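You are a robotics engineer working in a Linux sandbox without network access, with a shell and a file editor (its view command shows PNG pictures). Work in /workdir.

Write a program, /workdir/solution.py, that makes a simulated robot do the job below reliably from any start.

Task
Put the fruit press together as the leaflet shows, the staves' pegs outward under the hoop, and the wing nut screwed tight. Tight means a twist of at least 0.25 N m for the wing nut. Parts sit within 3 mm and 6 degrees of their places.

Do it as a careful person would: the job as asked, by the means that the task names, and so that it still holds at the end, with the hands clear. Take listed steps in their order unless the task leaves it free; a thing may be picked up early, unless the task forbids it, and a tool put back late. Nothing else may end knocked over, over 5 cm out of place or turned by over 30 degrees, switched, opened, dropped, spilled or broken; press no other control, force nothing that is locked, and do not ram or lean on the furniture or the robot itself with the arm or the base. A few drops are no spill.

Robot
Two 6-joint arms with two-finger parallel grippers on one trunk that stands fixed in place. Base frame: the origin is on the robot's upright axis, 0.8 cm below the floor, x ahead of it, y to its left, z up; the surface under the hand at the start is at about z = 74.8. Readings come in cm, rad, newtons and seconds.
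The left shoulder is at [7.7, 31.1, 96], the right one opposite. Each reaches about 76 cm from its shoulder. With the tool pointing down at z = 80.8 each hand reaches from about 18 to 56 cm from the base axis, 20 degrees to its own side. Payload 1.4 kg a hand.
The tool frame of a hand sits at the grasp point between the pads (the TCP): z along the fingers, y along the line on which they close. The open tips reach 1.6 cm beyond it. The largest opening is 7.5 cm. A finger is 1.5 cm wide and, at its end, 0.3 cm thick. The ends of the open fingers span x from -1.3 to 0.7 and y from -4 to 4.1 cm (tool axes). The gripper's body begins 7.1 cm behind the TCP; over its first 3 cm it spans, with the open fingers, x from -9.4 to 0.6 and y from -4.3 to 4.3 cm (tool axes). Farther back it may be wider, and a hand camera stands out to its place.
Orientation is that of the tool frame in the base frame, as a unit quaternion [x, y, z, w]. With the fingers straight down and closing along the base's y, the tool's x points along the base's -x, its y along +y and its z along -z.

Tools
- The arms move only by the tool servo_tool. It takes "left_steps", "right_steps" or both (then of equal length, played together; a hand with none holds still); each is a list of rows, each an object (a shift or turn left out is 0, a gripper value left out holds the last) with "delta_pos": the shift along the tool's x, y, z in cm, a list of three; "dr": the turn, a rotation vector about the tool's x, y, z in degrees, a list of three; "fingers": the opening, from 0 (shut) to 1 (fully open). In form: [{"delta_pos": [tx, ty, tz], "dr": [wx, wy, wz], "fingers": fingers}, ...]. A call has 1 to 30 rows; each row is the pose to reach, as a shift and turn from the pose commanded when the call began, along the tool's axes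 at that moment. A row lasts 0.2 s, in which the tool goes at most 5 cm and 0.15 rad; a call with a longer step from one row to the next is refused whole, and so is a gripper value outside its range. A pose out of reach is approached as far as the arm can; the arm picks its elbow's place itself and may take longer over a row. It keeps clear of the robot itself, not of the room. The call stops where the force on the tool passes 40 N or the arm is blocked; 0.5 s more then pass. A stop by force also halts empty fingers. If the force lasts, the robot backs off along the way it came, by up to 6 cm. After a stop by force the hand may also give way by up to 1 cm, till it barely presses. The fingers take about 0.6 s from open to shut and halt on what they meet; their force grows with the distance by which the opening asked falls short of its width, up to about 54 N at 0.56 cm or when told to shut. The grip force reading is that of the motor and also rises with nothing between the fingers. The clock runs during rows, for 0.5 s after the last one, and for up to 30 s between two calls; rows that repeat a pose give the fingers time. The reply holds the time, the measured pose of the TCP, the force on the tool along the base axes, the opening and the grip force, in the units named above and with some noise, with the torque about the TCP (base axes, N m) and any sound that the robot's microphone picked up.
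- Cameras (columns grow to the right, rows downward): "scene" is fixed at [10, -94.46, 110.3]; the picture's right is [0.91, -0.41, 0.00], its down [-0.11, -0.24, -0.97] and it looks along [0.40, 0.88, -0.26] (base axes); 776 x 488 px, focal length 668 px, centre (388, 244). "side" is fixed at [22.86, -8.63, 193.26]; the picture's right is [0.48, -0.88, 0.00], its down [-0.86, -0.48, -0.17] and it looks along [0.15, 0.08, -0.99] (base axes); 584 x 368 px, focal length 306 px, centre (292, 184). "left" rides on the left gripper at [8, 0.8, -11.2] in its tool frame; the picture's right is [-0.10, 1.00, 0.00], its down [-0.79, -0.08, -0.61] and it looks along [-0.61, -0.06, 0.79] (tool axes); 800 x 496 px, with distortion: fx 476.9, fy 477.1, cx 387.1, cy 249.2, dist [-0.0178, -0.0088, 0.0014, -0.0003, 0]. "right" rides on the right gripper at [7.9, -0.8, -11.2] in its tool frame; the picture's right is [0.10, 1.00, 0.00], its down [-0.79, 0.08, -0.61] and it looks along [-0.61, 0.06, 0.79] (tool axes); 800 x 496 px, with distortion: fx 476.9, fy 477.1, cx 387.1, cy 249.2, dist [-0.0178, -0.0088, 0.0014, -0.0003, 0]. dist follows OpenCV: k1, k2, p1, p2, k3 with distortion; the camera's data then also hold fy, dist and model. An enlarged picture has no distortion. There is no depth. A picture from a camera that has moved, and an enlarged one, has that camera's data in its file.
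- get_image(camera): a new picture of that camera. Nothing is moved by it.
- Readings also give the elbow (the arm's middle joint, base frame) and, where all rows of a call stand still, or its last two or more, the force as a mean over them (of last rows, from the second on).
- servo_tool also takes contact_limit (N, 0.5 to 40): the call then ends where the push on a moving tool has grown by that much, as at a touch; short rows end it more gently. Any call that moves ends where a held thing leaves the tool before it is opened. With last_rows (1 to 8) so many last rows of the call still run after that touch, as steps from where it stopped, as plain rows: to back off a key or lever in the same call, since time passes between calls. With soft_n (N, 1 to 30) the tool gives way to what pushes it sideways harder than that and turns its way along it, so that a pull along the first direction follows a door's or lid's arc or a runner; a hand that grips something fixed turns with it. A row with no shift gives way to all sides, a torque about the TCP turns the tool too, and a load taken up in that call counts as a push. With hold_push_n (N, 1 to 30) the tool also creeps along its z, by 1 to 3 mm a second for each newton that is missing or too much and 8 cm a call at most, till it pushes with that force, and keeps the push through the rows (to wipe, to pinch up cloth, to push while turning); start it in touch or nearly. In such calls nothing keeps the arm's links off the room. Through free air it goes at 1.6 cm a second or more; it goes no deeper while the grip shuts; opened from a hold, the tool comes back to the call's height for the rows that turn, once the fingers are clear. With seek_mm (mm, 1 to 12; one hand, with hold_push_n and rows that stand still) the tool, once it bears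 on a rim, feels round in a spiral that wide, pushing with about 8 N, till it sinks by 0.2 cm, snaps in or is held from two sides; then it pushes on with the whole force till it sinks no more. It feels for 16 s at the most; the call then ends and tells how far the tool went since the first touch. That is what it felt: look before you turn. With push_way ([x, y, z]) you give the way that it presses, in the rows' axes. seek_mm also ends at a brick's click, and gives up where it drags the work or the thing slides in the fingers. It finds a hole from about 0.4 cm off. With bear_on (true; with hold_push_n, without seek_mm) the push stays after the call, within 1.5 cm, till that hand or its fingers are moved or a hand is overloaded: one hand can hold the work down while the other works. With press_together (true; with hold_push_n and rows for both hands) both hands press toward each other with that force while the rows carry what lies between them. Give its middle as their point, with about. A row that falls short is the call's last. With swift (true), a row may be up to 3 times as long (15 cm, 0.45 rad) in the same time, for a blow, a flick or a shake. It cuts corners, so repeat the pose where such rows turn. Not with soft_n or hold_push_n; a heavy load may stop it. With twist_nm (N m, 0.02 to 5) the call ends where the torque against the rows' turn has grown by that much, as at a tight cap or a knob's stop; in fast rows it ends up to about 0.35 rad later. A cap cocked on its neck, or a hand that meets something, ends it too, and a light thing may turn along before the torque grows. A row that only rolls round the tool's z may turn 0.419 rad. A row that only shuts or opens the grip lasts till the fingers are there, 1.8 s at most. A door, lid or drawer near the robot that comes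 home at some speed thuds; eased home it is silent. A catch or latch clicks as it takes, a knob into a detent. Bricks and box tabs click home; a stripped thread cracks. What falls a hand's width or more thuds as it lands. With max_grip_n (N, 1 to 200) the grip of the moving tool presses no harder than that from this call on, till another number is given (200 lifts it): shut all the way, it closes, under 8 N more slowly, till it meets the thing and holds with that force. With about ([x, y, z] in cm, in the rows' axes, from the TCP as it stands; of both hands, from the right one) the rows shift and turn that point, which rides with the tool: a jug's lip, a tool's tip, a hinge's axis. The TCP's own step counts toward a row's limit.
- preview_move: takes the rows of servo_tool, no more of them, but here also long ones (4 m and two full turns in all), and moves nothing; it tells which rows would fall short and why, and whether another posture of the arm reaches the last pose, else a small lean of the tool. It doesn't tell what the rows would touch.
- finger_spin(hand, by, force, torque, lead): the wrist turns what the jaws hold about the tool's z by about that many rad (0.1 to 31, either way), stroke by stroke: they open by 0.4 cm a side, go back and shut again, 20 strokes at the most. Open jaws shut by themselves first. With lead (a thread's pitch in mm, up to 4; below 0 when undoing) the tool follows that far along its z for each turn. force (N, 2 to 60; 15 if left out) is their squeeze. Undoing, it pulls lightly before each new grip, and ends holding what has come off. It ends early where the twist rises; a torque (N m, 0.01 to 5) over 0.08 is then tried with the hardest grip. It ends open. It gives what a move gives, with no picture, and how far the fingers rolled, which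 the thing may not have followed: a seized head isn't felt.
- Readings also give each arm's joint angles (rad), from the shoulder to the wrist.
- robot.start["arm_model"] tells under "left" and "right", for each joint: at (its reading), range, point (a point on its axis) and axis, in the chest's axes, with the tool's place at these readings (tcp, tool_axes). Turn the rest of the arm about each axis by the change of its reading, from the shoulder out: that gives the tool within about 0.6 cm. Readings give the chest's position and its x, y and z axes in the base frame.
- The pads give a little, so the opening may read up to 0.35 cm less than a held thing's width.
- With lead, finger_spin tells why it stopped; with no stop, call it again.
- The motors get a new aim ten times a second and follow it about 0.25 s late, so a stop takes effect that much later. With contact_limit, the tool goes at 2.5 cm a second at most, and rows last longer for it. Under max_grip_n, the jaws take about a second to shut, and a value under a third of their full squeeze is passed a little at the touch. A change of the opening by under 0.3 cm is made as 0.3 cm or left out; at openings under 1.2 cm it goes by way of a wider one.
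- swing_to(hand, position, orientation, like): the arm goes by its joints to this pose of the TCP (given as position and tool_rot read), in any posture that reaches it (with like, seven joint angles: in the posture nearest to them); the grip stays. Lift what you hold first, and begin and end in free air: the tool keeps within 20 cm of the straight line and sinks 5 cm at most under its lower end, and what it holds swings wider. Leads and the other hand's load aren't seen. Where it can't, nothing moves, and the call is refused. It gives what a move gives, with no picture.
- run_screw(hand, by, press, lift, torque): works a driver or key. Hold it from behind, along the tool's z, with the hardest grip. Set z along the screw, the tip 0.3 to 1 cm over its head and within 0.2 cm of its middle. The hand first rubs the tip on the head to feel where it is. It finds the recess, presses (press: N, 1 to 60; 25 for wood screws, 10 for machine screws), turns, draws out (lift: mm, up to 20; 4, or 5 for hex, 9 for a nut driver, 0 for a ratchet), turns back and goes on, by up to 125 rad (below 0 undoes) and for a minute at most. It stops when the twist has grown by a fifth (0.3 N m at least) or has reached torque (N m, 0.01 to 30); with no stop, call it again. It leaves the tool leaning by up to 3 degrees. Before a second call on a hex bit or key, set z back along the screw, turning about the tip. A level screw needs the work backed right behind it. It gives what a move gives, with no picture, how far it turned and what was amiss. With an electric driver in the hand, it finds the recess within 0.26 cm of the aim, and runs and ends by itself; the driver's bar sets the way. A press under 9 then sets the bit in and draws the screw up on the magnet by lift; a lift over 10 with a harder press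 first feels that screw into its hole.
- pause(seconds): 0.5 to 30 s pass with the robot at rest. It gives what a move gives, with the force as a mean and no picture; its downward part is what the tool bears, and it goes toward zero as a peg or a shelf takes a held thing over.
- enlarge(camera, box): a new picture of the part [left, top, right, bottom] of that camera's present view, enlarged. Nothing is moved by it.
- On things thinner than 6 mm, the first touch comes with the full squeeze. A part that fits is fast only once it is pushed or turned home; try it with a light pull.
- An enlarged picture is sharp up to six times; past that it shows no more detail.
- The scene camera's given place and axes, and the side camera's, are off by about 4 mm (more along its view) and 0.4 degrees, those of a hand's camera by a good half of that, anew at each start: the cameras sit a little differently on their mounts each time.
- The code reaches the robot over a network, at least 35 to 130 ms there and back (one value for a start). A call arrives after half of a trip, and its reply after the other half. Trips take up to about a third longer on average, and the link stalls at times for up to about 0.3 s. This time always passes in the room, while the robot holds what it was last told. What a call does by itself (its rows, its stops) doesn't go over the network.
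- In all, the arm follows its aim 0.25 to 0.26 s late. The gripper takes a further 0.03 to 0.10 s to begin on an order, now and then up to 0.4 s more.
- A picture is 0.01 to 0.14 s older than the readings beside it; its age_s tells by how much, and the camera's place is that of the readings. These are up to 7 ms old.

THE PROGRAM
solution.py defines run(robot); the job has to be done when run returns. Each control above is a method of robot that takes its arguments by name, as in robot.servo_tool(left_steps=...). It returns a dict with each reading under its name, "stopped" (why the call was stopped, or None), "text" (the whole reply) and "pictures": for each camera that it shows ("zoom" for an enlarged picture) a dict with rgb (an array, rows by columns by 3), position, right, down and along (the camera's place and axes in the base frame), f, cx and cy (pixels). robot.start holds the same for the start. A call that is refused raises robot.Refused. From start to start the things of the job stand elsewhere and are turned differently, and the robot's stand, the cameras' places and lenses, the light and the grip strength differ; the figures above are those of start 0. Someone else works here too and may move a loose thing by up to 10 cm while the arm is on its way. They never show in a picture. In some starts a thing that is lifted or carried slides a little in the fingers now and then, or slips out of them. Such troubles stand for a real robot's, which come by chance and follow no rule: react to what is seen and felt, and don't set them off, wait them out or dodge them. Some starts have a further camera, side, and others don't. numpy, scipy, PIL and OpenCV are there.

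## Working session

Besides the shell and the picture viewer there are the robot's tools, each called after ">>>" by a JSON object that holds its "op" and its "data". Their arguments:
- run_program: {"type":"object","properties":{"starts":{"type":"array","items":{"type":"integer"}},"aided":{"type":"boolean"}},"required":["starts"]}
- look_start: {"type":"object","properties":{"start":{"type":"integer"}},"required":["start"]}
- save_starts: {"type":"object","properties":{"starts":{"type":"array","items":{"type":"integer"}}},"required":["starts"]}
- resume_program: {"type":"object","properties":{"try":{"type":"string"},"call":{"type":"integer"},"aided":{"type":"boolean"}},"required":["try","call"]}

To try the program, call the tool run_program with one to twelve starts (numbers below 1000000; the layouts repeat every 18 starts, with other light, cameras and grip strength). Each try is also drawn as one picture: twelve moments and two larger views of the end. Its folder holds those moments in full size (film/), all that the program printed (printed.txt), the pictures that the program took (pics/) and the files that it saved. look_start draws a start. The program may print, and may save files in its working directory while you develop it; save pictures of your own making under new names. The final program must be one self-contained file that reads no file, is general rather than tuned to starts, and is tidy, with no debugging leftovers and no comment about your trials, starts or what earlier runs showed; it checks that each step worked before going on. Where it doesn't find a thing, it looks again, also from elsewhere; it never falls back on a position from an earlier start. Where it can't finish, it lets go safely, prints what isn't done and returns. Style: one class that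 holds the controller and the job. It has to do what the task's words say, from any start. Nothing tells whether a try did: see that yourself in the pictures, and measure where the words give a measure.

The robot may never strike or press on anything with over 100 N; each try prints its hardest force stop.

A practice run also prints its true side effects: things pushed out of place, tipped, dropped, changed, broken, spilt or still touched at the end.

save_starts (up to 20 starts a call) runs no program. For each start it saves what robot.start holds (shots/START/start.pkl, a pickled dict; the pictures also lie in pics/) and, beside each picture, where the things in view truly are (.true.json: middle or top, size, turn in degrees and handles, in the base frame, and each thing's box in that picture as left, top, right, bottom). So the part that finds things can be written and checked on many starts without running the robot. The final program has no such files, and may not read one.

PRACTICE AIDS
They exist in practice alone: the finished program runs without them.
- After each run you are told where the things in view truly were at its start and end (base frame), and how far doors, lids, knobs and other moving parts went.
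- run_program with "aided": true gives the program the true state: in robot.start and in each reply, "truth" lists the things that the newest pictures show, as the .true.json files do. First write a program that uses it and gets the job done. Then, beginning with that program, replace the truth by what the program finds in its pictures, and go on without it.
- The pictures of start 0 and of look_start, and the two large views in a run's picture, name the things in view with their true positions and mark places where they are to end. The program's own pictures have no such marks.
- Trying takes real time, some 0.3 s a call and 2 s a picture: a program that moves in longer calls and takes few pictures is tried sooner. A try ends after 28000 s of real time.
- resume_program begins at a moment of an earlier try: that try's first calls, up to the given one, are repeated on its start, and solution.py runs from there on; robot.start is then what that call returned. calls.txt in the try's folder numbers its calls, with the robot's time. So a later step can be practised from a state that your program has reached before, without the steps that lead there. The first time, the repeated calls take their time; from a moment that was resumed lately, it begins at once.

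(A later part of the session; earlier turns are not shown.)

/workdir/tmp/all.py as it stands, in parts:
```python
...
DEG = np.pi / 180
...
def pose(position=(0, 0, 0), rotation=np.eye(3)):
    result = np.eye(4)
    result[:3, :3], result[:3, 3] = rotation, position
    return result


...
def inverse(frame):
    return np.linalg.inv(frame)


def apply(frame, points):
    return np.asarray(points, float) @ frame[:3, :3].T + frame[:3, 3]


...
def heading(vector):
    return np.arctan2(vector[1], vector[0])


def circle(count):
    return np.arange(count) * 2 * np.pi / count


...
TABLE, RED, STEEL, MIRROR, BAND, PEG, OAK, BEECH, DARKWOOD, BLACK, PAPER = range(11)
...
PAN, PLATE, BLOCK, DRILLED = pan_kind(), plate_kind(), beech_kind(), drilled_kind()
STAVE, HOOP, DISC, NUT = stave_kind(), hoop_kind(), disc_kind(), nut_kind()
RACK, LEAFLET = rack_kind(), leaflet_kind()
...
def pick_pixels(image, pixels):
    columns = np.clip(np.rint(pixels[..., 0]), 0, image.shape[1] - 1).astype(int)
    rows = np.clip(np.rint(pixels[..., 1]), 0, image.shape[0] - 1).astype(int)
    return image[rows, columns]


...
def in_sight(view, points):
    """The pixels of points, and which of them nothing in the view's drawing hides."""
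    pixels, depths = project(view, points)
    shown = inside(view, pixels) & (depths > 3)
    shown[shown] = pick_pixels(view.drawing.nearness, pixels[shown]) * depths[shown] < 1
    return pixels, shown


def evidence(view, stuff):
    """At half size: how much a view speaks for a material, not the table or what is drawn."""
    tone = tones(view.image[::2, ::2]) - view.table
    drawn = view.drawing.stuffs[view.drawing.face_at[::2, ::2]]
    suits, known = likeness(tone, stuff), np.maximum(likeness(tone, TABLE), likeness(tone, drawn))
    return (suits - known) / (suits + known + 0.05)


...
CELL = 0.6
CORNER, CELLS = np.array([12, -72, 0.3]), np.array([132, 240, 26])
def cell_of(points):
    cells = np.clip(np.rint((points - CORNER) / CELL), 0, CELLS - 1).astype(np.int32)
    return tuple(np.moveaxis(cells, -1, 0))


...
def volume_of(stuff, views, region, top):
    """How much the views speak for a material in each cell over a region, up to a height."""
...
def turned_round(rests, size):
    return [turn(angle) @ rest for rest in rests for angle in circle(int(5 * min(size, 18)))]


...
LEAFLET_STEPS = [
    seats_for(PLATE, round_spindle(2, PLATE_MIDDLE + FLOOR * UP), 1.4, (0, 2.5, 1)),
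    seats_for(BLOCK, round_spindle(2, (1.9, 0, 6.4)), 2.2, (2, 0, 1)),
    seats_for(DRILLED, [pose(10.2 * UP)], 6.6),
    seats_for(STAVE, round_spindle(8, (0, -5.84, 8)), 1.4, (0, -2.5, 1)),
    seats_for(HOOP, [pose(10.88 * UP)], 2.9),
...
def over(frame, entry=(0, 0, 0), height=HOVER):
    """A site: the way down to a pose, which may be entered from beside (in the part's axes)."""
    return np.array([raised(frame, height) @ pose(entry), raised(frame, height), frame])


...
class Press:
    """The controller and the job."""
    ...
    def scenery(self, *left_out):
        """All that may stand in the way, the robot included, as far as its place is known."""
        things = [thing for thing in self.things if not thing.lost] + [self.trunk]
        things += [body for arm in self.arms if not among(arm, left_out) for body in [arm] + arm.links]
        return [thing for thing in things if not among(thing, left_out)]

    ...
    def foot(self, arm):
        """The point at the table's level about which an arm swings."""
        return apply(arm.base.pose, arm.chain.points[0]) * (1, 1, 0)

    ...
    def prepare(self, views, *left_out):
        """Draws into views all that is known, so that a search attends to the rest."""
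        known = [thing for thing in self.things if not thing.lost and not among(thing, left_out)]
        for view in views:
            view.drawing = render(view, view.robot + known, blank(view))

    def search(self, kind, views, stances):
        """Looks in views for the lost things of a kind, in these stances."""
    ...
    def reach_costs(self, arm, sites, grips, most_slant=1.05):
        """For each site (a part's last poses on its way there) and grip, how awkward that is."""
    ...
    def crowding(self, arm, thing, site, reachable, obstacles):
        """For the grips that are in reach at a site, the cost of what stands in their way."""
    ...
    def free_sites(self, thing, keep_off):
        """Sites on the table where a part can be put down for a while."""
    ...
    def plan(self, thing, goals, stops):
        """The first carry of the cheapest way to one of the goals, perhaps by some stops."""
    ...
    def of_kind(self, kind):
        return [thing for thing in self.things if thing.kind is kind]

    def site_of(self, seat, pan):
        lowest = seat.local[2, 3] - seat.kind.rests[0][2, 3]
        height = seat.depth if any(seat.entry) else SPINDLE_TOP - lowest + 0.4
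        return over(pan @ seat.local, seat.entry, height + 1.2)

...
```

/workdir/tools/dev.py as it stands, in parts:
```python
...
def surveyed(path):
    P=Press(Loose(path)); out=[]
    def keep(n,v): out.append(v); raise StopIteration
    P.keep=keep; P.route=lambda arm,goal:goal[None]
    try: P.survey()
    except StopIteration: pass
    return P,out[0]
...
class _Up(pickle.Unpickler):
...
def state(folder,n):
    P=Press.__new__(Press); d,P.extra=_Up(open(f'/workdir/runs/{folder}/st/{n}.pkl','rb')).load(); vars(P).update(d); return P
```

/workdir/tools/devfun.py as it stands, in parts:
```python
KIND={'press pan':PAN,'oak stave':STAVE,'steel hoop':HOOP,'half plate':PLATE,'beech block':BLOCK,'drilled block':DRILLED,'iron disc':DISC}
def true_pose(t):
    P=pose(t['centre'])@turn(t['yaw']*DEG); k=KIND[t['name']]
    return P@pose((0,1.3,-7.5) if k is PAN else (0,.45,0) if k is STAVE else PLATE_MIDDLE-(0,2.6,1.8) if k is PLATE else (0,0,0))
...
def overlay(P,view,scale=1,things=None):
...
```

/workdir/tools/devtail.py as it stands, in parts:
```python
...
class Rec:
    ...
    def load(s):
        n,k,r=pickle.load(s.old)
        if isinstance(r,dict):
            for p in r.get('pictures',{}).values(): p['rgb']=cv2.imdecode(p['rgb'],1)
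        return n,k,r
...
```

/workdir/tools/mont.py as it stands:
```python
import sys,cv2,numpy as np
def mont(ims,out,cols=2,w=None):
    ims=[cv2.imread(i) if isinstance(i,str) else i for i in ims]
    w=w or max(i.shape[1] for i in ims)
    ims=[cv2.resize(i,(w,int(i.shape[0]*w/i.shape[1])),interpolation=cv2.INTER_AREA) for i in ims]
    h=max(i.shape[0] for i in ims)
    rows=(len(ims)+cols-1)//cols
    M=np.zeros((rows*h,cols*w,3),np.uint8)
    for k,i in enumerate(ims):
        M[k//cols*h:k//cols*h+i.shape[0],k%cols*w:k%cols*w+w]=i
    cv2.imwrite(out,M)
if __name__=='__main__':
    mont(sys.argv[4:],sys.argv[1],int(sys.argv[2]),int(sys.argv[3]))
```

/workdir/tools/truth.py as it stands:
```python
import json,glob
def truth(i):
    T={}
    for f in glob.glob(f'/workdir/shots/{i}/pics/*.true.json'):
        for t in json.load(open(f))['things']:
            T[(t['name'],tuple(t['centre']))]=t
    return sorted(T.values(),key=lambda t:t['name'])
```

```bash
cd /workdir && ./lg 021_start10 | cut -d']' -f2- 
```

```text
 undo J6 -0.219 lead -0.021 nut -103.0 inh 158.1 pan -177.0 [1. 2. 1.] -0.17 2.66 []
 undo J6 -0.225 lead -0.052 nut -102.6 inh 158.1 pan -177.0 [2. 4. 1.] -0.35 2.66 []
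 undo J6 -0.265 lead -0.049 nut -100.1 inh 158.1 pan -177.0 [1. 4. 2.] -0.3 2.66 []
 undo J6 -0.303 lead -0.047 nut -98.1 inh 158.1 pan -177.0 [2. 4. 2.] -0.25 2.66 []
 undo J6 -0.345 lead -0.042 nut -95.5 inh 158.1 pan -177.0 [1. 4. 2.] -0.22 2.66 []
 undo J6 -0.383 lead -0.040 nut -93.1 inh 158.1 pan -177.0 [2. 4. 2.] -0.2 2.66 []
 undo J6 -0.426 lead -0.034 nut -90.5 inh 158.1 pan -177.0 [1. 4. 3.] -0.16 2.66 []
 undo J6 -0.465 lead -0.032 nut -88.1 inh 158.0 pan -176.9 [2. 5. 3.] -0.11 2.66 []
 undo J6 -0.500 lead -0.034 nut -85.9 inh 158.0 pan -176.9 [1. 4. 3.] -0.13 2.66 []
 undo J6 -0.547 lead -0.024 nut -83.1 inh 158.0 pan -176.9 [4. 6. 3.] -0.11 2.66 []
 undo J6 -0.573 lead -0.035 nut -81.4 inh 158.0 pan -176.9 [0. 3. 2.] -0.1 2.66 []
 undo J6 -0.622 lead -0.023 nut -78.2 inh 157.8 pan -176.8 [4. 6. 3.] -0.13 2.66 []
 undo J6 -0.651 lead -0.032 nut -76.3 inh 157.8 pan -176.8 [2. 4. 2.] -0.11 2.66 []
 undo J6 -0.695 lead -0.025 nut -73.6 inh 157.8 pan -176.8 [4. 6. 3.] -0.13 2.66 []
 undo J6 -0.722 lead -0.035 nut -71.9 inh 157.8 pan -176.8 [2. 4. 2.] -0.1 2.66 []
 undo J6 -0.772 lead -0.023 nut -68.6 inh 157.7 pan -176.8 [4. 6. 3.] -0.11 2.66 []
 undo J6 -0.801 lead -0.031 nut -66.9 inh 157.7 pan -176.8 [1. 4. 2.] -0.12 2.66 []
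 undo J6 -0.846 lead -0.024 nut -64.1 inh 157.7 pan -176.8 [3. 6. 3.] -0.1 2.66 []
 undo J6 -0.885 lead -0.022 nut -61.7 inh 157.7 pan -176.8 [4. 6. 3.] -0.12 2.66 []
 undo J6 -0.916 lead -0.030 nut -59.8 inh 157.5 pan -176.8 [2. 5. 2.] -0.11 2.66 []
 0 J6 -0.916 lead -0.011 nut -59.8 inh 157.5 pan -176.8 [2. 4. 2.] -0.02 2.66 []
 1 J6 -0.916 lead 0.008 nut -59.7 inh 157.5 pan -176.9 [1. 4. 2.] 0.08 2.66 []
 2 J6 -0.908 lead 0.019 nut -60.2 inh 157.5 pan -176.9 [3. 3. 3.] 0.08 2.66 []
 3 J6 -0.895 lead 0.025 nut -60.8 inh 157.4 pan -176.9 [4. 3. 4.] 0.09 2.66 []
 4 J6 -0.881 lead 0.029 nut -61.7 inh 157.4 pan -176.9 [3. 3. 3.] 0.09 2.66 []
 5 J6 -0.864 lead 0.031 nut -62.6 inh 157.4 pan -176.9 [2. 2. 3.] 0.13 2.66 []
 6 J6 -0.843 lead 0.030 nut -63.8 inh 157.4 pan -176.9 [4. 3. 4.] 0.05 2.66 []
 7 J6 -0.827 lead 0.032 nut -64.8 inh 157.3 pan -176.8 [1. 0. 0.] 0.1 2.66 []
 8 J6 -0.809 lead 0.033 nut -65.9 inh 157.3 pan -176.8 [ 0. -1. -0.] 0.05 2.66 []
 9 J6 -0.787 lead 0.030 nut -67.1 inh 157.4 pan -176.9 [ 0. -1. -0.] 0.08 2.66 []
 10 J6 -0.771 lead 0.033 nut -68.1 inh 157.4 pan -176.9 [-0. -1. -0.] 0.08 2.66 []
 11 J6 -0.753 lead 0.033 nut -69.2 inh 157.3 pan -176.8 [-0. -1.  0.] 0.1 2.66 []
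 12 J6 -0.733 lead 0.032 nut -70.5 inh 157.3 pan -176.8 [-0. -1. -0.] 0.09 2.66 []
 13 J6 -0.711 lead 0.028 nut -71.8 inh 157.3 pan -176.8 [-2. -4. -0.] 0.09 2.66 []
 14 J6 -0.693 lead 0.029 nut -73.0 inh 157.3 pan -176.8 [-2. -3.  0.] 0.1 2.66 []
 15 J6 -0.671 lead 0.025 nut -74.3 inh 157.4 pan -176.9 [-2. -3.  0.] 0.09 2.66 []
 16 J6 -0.655 lead 0.028 nut -75.3 inh 157.4 pan -176.9 [-2. -3.  0.] 0.09 2.66 []
 17 J6 -0.638 lead 0.030 nut -76.6 inh 157.4 pan -176.8 [-2. -3. -0.] 0.09 2.66 []
 18 J6 -0.616 lead 0.026 nut -78.0 inh 157.4 pan -176.8 [-2. -3. -0.] 0.09 2.66 []
 19 J6 -0.599 lead 0.027 nut -78.9 inh 157.4 pan -176.9 [-2. -2.  0.] 0.08 2.66 []
 20 J6 -0.583 lead 0.030 nut -79.9 inh 157.4 pan -176.9 [-1. -3. -0.] 0.11 2.66 []
 21 J6 -0.564 lead 0.029 nut -81.1 inh 157.4 pan -176.9 [-1. -3.  0.] 0.1 2.66 []
 22 J6 -0.544 lead 0.028 nut -82.3 inh 157.4 pan -176.9 [-1. -3. -0.] 0.12 2.66 []
 23 J6 -0.518 lead 0.021 nut -83.9 inh 157.5 pan -177.0 [-4. -5.  0.] 0.09 2.66 []
 24 J6 -0.506 lead 0.026 nut -84.7 inh 157.5 pan -177.0 [-1. -2.  0.] 0.07 2.66 []
 25 J6 -0.487 lead 0.026 nut -85.7 inh 157.5 pan -177.1 [-3. -4. -0.] 0.08 2.66 []
 26 J6 -0.463 lead 0.021 nut -87.1 inh 157.5 pan -177.1 [-3. -5.  0.] 0.1 2.66 []
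 27 J6 -0.454 lead 0.030 nut -87.8 inh 157.5 pan -177.1 [-0. -2.  0.] 0.14 2.66 []
 28 J6 -0.423 lead 0.017 nut -89.6 inh 157.5 pan -177.1 [-3. -5.  0.] 0.1 2.66 []
 29 J6 -0.422 lead 0.035 nut -91.7 inh 158.9 pan -176.6 [-0. -2. -0.] 0.13 2.66 []
 30 J6 -0.406 lead 0.037 nut -92.8 inh 158.9 pan -176.6 [-0. -2.  0.] 0.13 2.66 []
 31 J6 -0.384 lead 0.034 nut -94.0 inh 158.8 pan -176.5 [-2. -3. -0.] 0.16 2.66 []
 32 J6 -0.364 lead 0.032 nut -95.3 inh 158.8 pan -176.5 [-4. -5.  0.] 0.18 2.66 []
 33 J6 -0.351 lead 0.038 nut -96.0 inh 158.7 pan -176.5 [ 1. -1. -0.] 0.2 2.66 []
 34 J6 -0.338 lead 0.042 nut -97.0 inh 158.7 pan -176.5 [-0. -1.  0.] 0.18 2.66 []
 35 J6 -0.318 lead 0.041 nut -98.0 inh 158.6 pan -176.5 [-2. -3.  0.] 0.22 2.66 []
 36 J6 -0.297 lead 0.039 nut -99.3 inh 158.6 pan -176.5 [-4. -6.  0.] 0.25 2.66 []
 37 J6 -0.287 lead 0.046 nut -99.8 inh 158.5 pan -176.5 [-0. -2. -0.] 0.21 2.66 []
 38 J6 -0.272 lead 0.050 nut -100.9 inh 158.5 pan -176.5 [-1. -3. -0.] 0.29 2.66 []
 39 J6 -0.256 lead 0.053 nut -101.7 inh 158.4 pan -176.6 [-1. -3.  0.] 0.29 2.66 []
 40 J6 -0.237 lead 0.051 nut -102.9 inh 158.4 pan -176.6 [-3. -5.  0.] 0.34 2.66 []
 41 J6 -0.224 lead 0.057 nut -103.7 inh 158.4 pan -176.5 [-1. -3. -0.] 0.36 2.66 []
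 42 J6 -0.208 lead 0.059 nut -104.6 inh 158.4 pan -176.5 [-3. -6.  0.] 0.4 2.66 []
 43 J6 -0.193 lead 0.063 nut -105.6 inh 158.4 pan -176.5 [-1. -3.  0.] 0.44 2.66 []
 44 J6 -0.181 lead 0.069 nut -106.3 inh 158.4 pan -176.5 [-3. -6.  0.] 0.47 2.66 []
 45 J6 -0.165 lead 0.071 nut -107.3 inh 158.3 pan -176.5 [-3. -5.  0.] 0.5 2.66 []
 46 J6 -0.152 lead 0.076 nut -108.1 inh 158.3 pan -176.5 [-3. -5. -0.] 0.5 2.66 []
 47 J6 -0.134 lead 0.077 nut -108.9 inh 158.1 pan -176.5 [-4. -6.  0.] 0.56 2.66 []
 48 J6 -0.123 lead 0.084 nut -109.6 inh 158.1 pan -176.5 [-0. -3.  0.] 0.56 2.66 []
 49 J6 -0.109 lead 0.088 nut -110.3 inh 157.8 pan -176.5 [-0. -3. -0.] 0.64 2.66 []
 50 J6 -0.097 lead 0.094 nut -111.1 inh 157.8 pan -176.5 [ 0. -3. -0.] 0.71 2.66 []
 51 J6 -0.081 lead 0.097 nut -111.6 inh 157.5 pan -176.5 [ 0. -3. -0.] 0.76 2.66 []
 52 J6 -0.069 lead 0.103 nut -112.4 inh 157.5 pan -176.5 [ 0. -3.  0.] 0.78 2.66 []
 53 J6 -0.055 lead 0.107 nut -112.9 inh 157.1 pan -176.5 [ 0. -3.  0.] 0.82 2.66 []
 54 J6 -0.040 lead 0.110 nut -114.0 inh 157.1 pan -176.5 [-1. -3.  0.] 0.87 2.66 []
 55 J6 -0.025 lead 0.114 nut -114.4 inh 156.8 pan -176.5 [ 1. -3.  0.] 0.9 2.66 []
 56 J6 -0.012 lead 0.118 nut -115.3 inh 156.8 pan -176.5 [-0. -4.  0.] 0.97 2.66 []
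 57 J6 -0.002 lead 0.127 nut -115.6 inh 156.5 pan -176.4 [-1. -4.  0.] 0.99 2.66 []
 58 J6 0.013 lead 0.130 nut -116.6 inh 156.5 pan -176.4 [-1. -3. -0.] 1.0 2.66 []
 59 J6 0.032 lead 0.129 nut -116.8 inh 155.5 pan -176.5 [-1. -3.  0.] 1.13 2.66 []
 END real 290 cpu 7
```

```bash
cd /workdir && ./res >/dev/null; cat >> tools/dev.py <<'E'
def plan_map(P,sites=(),out='tmp/a.jpg',k=3):
    im=np.where(P.table>0,230,90).astype(np.uint8)
    im=cv2.cvtColor(cv2.resize(im,None,fx=k,fy=k,interpolation=0),cv2.COLOR_GRAY2BGR)
    def dot(p,c,r=0): q=((p-CORNER)/CELL*k).astype(int); cv2.circle(im,(int(q[1]),int(q[0])),r,c,-1)
    for t in P.things:
        if not t.lost:
            for p in apply(t.pose,t.kind.shape.points): dot(p,(0,0,255))
    for s in sites: dot(s[-1][:3,3],(0,160,0),2)
    for a in P.arms: dot(P.foot(a)+(5,0,0),(255,0,0),5)
    im=im[::-1,::-1]
    if out: cv2.imwrite(out,im)
    return im
E
cat > tmp/d1.py <<'E'
from dev import *
P=state('019_start4',59)
seats=LEAFLET_STEPS[0]
goals=[P.site_of(s,P.pan.pose) for s in seats]
for th in P.of_kind(PLATE):
    print(th.pose[:3,3],heading(th.pose[:,0])/DEG)
    sites=np.array([over(th.pose)]+goals); obs=P.scenery(th,*P.arms)
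    for arm in P.arms:
        c=P.reach_costs(arm,sites,PLATE.grips)
        for i,s in enumerate(sites):
            ok=np.isfinite(c[i]); cr=P.crowding(arm,th,s,ok,obs)
            print(' ',arm.name,i,[(int(g),round(float(c[i,g]+cr[g]),1)) for g in np.flatnonzero(ok) if np.isfinite(cr[g])])
    fs=P.free_sites(th,[]); print(len(fs))
    for g in goals: t=time.time(); print(P.plan(th,[g],fs).cost,time.time()-t)
plan_map(P,fs)
E
./py tmp/d1.py
```

```text
[ 41.96  -52.367   0.879] 121.74307741115635
  left 0 []
  left 1 [(65, 6.5), (69, 3.7)]
  left 2 []
  right 0 [(1, 3.7), (2, 2.9), (3, 2.8), (4, 3.1), (36, 1.1), (37, 1.3), (38, 1.7), (69, 3.5), (70, 2.6), (71, 1.8), (72, 1.9), (73, 2.9), (103, 4.8), (104, 4.2), (105, 3.7), (106, 3.0), (107, 2.4)]
  right 1 [(65, 5.7), (69, 3.4)]
  right 2 []
132
10.903444027648796 0.0975184440612793
inf 0.09200406074523926
[ 32.229 -34.725   0.902] 105.89482615856252
  left 0 []
  left 1 [(65, 6.5), (69, 3.7)]
  left 2 []
  right 0 [(36, 0.8), (37, 1.1), (38, 1.5), (39, 1.9), (71, 1.5), (72, 1.9), (73, 2.1), (74, 2.5), (75, 2.8), (76, 3.2), (103, 5.0), (104, 4.4), (105, 3.7), (106, 3.1), (107, 2.4), (108, 2.1), (109, 2.3), (110, 2.6), (111, 3.0), (112, 3.6), (143, 3.6)]
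  right 1 [(65, 5.7), (69, 3.4)]
  right 2 []
72
12.78004909810528 0.1569826602935791
inf 0.1338498592376709
```

View /workdir/tmp/a.jpg

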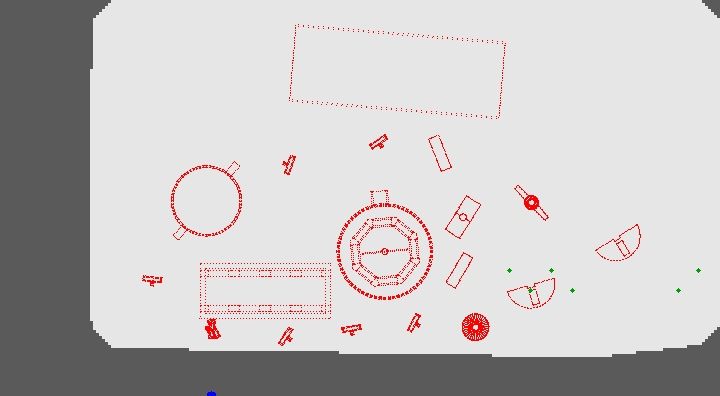

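```bash
cd /workdir && for r in 019_start4 018_start19 018_start24; do echo == $r; grep "guess stave" runs/$r/log.txt | head -30 | awk '{$1="";$2="";$3="";print}' | sed 's/\[ *-*0\. .*1\. *\]//' | paste - - - ; done; grep -h "truly\|stave" runs/018_start24/printed.txt | head -3; ./py -c "
from truth import truth
for L in (4,1,6): print(L,[(t['centre'][:2],t['yaw']) for t in truth(L) if 'stave' in t['name']])"
```

```text
== 019_start4
   [62.7 -3.7 5. ] -56  0.87 1.99	   [23.8 14.8 5.1] -34  0.83 1.69	   [62.7 -3.7 5. ] 124  0.84 1.69
   [62.7 -3.7 5. ] 124  0.84 1.69	   [58.1 13.9 5.1] 161  0.76 1.54	   [23.8 14.8 5.1] 146  0.79 1.46
   [25.4 1.7 5. ] -80  0.79 1.44	   [58.2 13.9 5.1] -19  0.69 1.35	   [ 26.9 -10.7 4.9] -28  0.72 1.29
   [25.4 1.7 5. ] 100  0.71 1.26	   [23.8 14.9 5. ] 146  0.81 1.17	   [ 26.9 -10.7 4.9] 152  0.68 1.12
   [25.3 29.3 5. ] -154  0.68 1.09	   [35.3 41.6 5. ] -96  0.6 0.87	   [35.3 41.6 5. ] 84  0.56 0.7
   [24.1 15.3 5.2] 169  0.55 0.67	   [25.3 29.4 4.7] 174  0.54 0.65	   [25.4 29.5 4.7] -8  0.5 0.56
   [ 26.6 -10.1 4.9] 168  0.48 0.48	   [58.1 14.3 5. ] 136  0.49 0.48	   [35. 41.6 4.9] 96  0.44 0.29
   [24.5 20.9 5.2] 154  0.41 0.16	   [23.4 18.4 4.4] 68  0.4 0.16	   [24.1 19.6 5.2] 151  0.4 0.14
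   [62.1 -5. 5. ] -179  0.38 0.1	   [63.4 -2.6 4.6] -7  0.37 0.09	   [24.2 28.1 4.7] 74  0.37 0.07
   [26.7 30.2 4.8] -96  0.36 0.05	   [24.2 19.9 5.3] -30  0.36 0.03	   [25.4 0.9 5.5] -115  0.34 -0.02
== 018_start19
   [52.6 14.9 5.1] -47  0.86 1.72	   [51.4 26.6 5. ] -91  0.81 1.49	   [52.6 14.9 5. ] 133  0.83 1.48
   [38. -0.6 5. ] -114  0.8 1.46	   [35.4 8.3 5. ] 140  0.76 1.4	   [35.4 8.3 5. ] 140  0.76 1.4
   [38. -0.6 5. ] 66  0.73 1.31	   [44.1 41.3 5. ] -118  0.77 1.24	   [44.2 41.3 4.9] -118  0.77 1.23
   [35.4 8.3 5. ] -40  0.7 1.21	   [41. 33.5 5. ] -14  0.84 1.18	   [51.4 26.6 5. ] 88  0.76 1.18
   [48.5 35.6 5.1] 125  0.77 1.05	   [48.5 35.6 5. ] 125  0.77 1.04	   [44.1 41.3 5. ] 62  0.7 1.04
   [41. 33.5 5. ] 166  0.79 1.03	   [48.5 35.6 5.1] -55  0.66 0.87	   [52.5 14.8 5.1] 161  0.59 0.86
   [ 36.6 -12.7 4.9] -15  0.5 0.51	   [ 36.5 -12.7 5.1] 165  0.47 0.46	   [50.4 27.4 4.9] 19  0.47 0.32
   [50. 25.7 5.3] 20  0.44 0.26	   [51. 24.4 5.2] -100  0.42 0.21	   [39.5 32.4 5.1] 85  0.41 0.15
   [43.7 40. 4.8] 74  0.38 0.09	   [39.5 32.4 5.1] -95  0.38 0.07	   [ 36.8 -12.5 5. ] -47  0.36 0.03
   [40.3 34.1 4.7] 56  0.34 -0.03	   [44.4 40.5 5.1] 44  0.3 -0.17	   [53.6 14.4 4.7] -114  0.28 -0.23
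== 018_start24
   [45.8 18.6 4.9] -130  0.82 1.74	   [38.1 46.6 5.1] -40  0.87 1.74	   [45.8 18.5 5. ] -130  0.82 1.73
   [57.6 4.3 5.1] -78  0.82 1.72	   [51.5 11.2 5. ] 118  0.83 1.63	   [59.4 15.4 5.1] 47  0.8 1.58
   [51.5 11.2 5. ] 118  0.82 1.57	   [45.8 18.5 5. ] 50  0.77 1.56	   [59.3 15.4 5.1] 47  0.8 1.56
   [38.1 46.6 5.1] 140  0.84 1.56	   [52.7 19.8 5.1] 131  0.77 1.49	   [52.7 19.9 5. ] 130  0.76 1.47
   [51.5 11.2 5. ] -62  0.73 1.46	   [57.6 4.3 5.1] 102  0.8 1.39	   [57.6 4.3 5.1] 102  0.8 1.38
   [59.4 15.4 5.1] -134  0.72 1.37	   [52.7 19.9 5.1] -49  0.7 1.35	   [52.7 19.8 5.1] -49  0.69 1.33
   [38.3 46.6 5.1] 120  0.52 0.51	   [53.1 20.7 5.1] -2  0.43 0.3	   [58.7 3.9 5.3] 39  0.39 0.13
   [52.2 12.5 5. ] -10  0.36 0.02	   [53.6 10.2 5. ] -168  0.35 -0.0	   [38.5 47.7 5.5] -167  0.34 -0.03
   [57.6 3.2 5.2] -140  0.34 -0.03	   [58.3 5.2 4.6] 178  0.32 -0.08	   [54.6 19.7 5.1] -141  0.32 -0.11
   [44.9 17.9 5.2] -168  0.3 -0.18	   [50.5 10. 5.1] -170  0.25 -0.37	   [ 49.7 -15.6 5. ] 32 [-0.1 -0. 1. ] 0.18 -0.61
[101|58|61] LOOK FOR stave [0. 0. 0.]
<run_path>.Stuck: a stave can't be found
4 [([34.8, 41.6], -97.0), ([25.1, 29.7], -154.0), ([23.4, 14.6], -34.0), ([26.1, -11.1], -28.0), ([58.1, 14.4], 161.0), ([62.2, -4.1], -56.0), ([24.8, 1.7], -80.0), ([23.8, 20.4], -83.0)]
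1 [([44.1, 41.5], -118.0), ([35.9, 8.7], 140.0), ([51.2, 26.6], -92.0), ([36.6, -13.3], 0.0), ([52.4, 14.7], -47.0), ([41.2, 33.1], -14.0), ([49.1, 35.8], 125.0), ([37.8, -0.4], -115.0)]
6 [([24.1, 22.1], 81.0), ([38.3, 46.0], -40.0), ([57.5, 4.0], -78.0), ([27.3, 32.5], -51.0), ([53.6, 20.1], 132.0), ([52.1, 11.2], 118.0), ([60.0, 14.9], 46.0), ([45.8, 18.7], -130.0)]
```

```bash
cd /workdir && cat > tmp/d2.py <<'E'
from dev import *
P,views=surveyed('runs/018_start24')
pickle.dump(0,open('tmp/x.pkl','wb'))
T=truth(6); z=[t for t in T if t['name']=='press pan'][0]; G=P.pan.pose@inverse(true_pose(z))
S=[SimpleNamespace(kind=STAVE,pose=G@true_pose(t)) for t in T if 'stave' in t['name'] and t['centre'][0]<30]
ims=[]
for i,v in enumerate(views):
    sh=[in_sight(v,apply(s.pose,s.kind.outline))[1].mean() for s in S]
    if max(sh)>0.1:
        print(i,np.round(sh,2)); ims.append(overlay(P,v,things=S+v.robot))
for i,im in enumerate(ims): cv2.imwrite(f'tmp/v{i}.jpg',im)
os.system('python3 tools/mont.py tmp/a.jpg 3 520 '+' '.join(f'tmp/v{i}.jpg' for i in range(len(ims))))
E
./py tmp/d2.py
```

```text
1 [0.67 1.  ]
2 [0.17 0.59]
3 [1.   0.89]
5 [0.56 0.22]
6 [0.56 0.22]
15 [0.91 0.48]
17 [0.44 0.  ]
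18 [1. 1.]
19 [0. 1.]
20 [0.83 1.  ]
24 [0.52 0.81]
26 [0.52 0.81]
27 [0.44 0.  ]
29 [0.78 0.  ]
```

View /workdir/tmp/a.jpg

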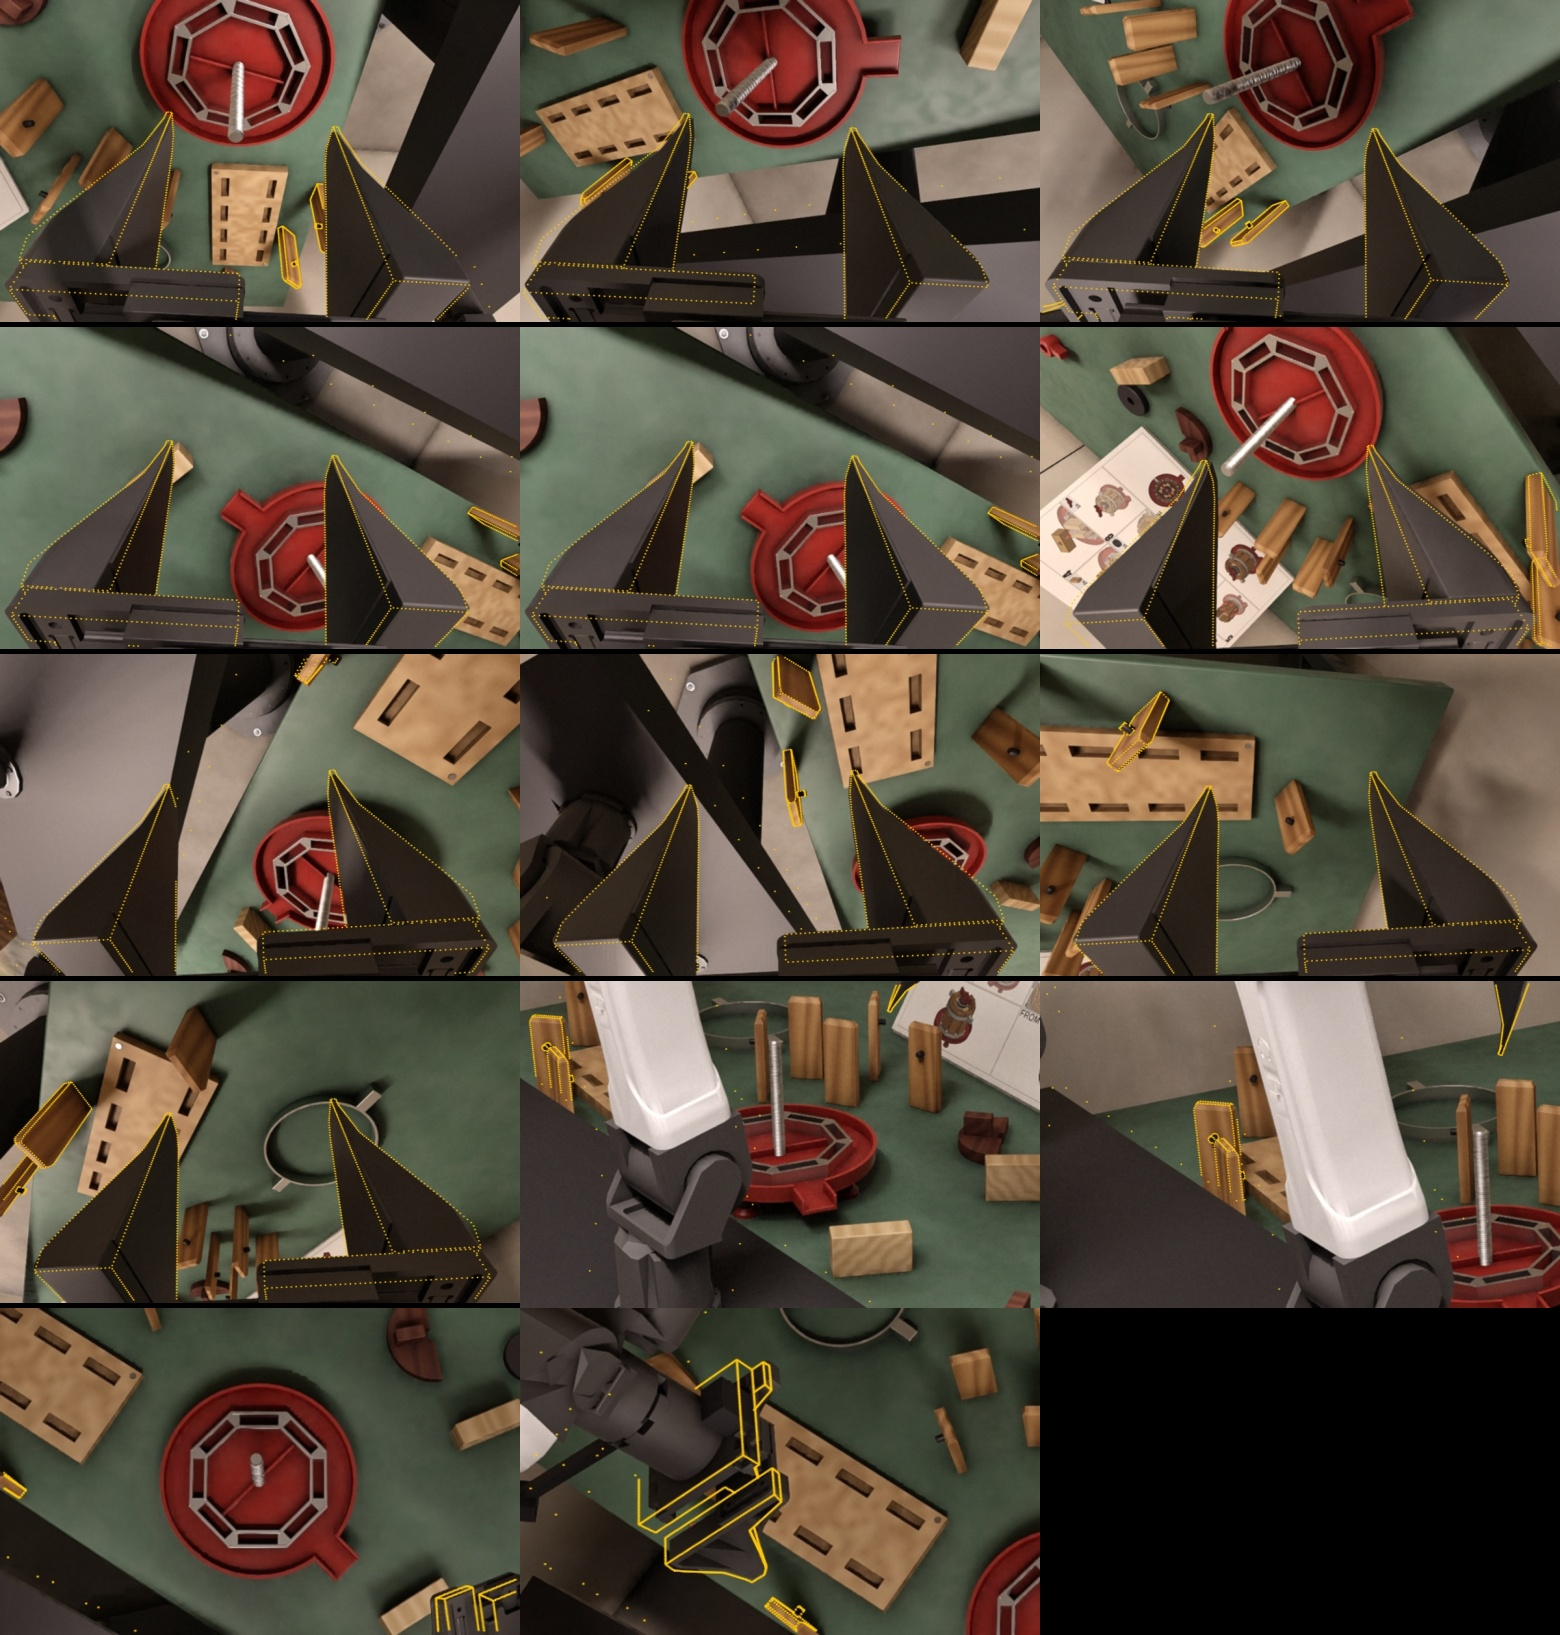

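```bash
cd /workdir && cat >> tools/dev.py <<'E'
class _Pk(pickle.Pickler):
    def persistent_id(s,o): return next((k.name for k in _KINDS if k is o),None) if type(o) is SimpleNamespace else None
def cached(folder):
    f=f'/workdir/tmp/sv_{folder}.pkl'
    if not os.path.exists(f):
        P,views=surveyed('/workdir/runs/'+folder)
        for v in views: del v.drawing
        _Pk(open(f,'wb')).dump(({k:v for k,v in vars(P).items() if k not in('robot','keep','route')},views))
    P=Press.__new__(Press); d,views=_Up(open(f,'rb')).load(); vars(P).update(d); P.prepare(views); return P,views
def true_things(P,L):
    T=truth(L%18); z=[t for t in T if t['name']=='press pan'][0]; G=P.pan.pose@inverse(true_pose(z))
    return [SimpleNamespace(kind=KIND[t['name']],pose=G@true_pose(t)) for t in T]
E
cat > tmp/d2.py <<'E'
from dev import *
P,views=cached('018_start24')
for kind in (RACK,LEAFLET): P.search(kind,views,turned_round(kind.rests[:1],kind.size))
P.prepare(views)
vol=volume_of(OAK,views,P.table>-2,11)
for s in true_things(P,6):
    if s.kind is STAVE:
        pts=apply(s.pose,[(0,0,z) for z in (-4,-2,0,2,4)])
        print(s.pose[:2,3],P.table[cell_of(s.pose[:3,3])[:2]],vol[cell_of(pts)])
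        if s.pose[0,3]<30:
            for i,v in enumerate(views):
                px,sh=in_sight(v,pts)
                if sh.any(): print('   ',i,np.where(sh,pick_pixels(evidence(v,OAK),px/2),np.nan).round(1))
E
./py tmp/d2.py; df -h /workdir | tail -1
```

```text
[23.25  22.417] -6.708203932499369 [-1. -1. -1. -1. -1.]
    1 [0.9 0.8 0.9 0.9 nan]
    3 [0.9 0.9 0.9 0.9 0.8]
    5 [0.9 0.9 0.9 nan nan]
    6 [0.9 0.9 0.9 nan nan]
    15 [0.9 0.9 0.9 0.9 0.9]
    18 [0.8 0.8 0.8 0.9 0.9]
    20 [0.8 0.9 0.9 0.7 0.9]
    24 [nan nan 0.9 0.8 0.7]
    26 [nan nan 0.9 0.7 0.5]
    27 [0.9 0.9 nan nan nan]
    29 [0.9 0.9 0.9 0.9 0.9]
[38.33  46.501] -0.6 [0.858 0.854 0.828 0.84  0.823]
[57.424  4.133] 31.884792613407413 [0.909 0.903 0.897 0.897 0.892]
[27.308 33.006] -6.118823416311341 [-1. -1. -1. -1. -1.]
    1 [0.9 0.9 0.9 0.9 0.9]
    2 [0.9 0.9 0.9 0.9 0.9]
    3 [0.9 0.9 0.9 0.9 0.9]
    5 [0.9 nan nan nan nan]
    6 [0.9 nan nan nan nan]
    15 [0.9 0.9 0.9 0.9 nan]
    18 [0.9 0.9 0.9 0.9 0.9]
    19 [0.9 0.9 0.9 0.8 0.6]
    20 [0.9 0.8 0.8 0.8 0.8]
    24 [0.9 0.9 0.9 0.9 0.9]
    26 [0.9 0.9 0.9 0.9 0.9]
[52.845 19.867] 22.2 [0.907 0.851 0.91  0.903 0.823]
[51.229 11.066] 23.4 [0.914 0.907 0.901 0.903 0.892]
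[59.228 15.241] 29.987997599039517 [0.883 0.898 0.89  0.885 0.882]
[45.716 18.522] 15.749285698088025 [0.911 0.908 0.906 0.903 0.909]
/dev/vda        252G  3.4G   78G   5% /
```

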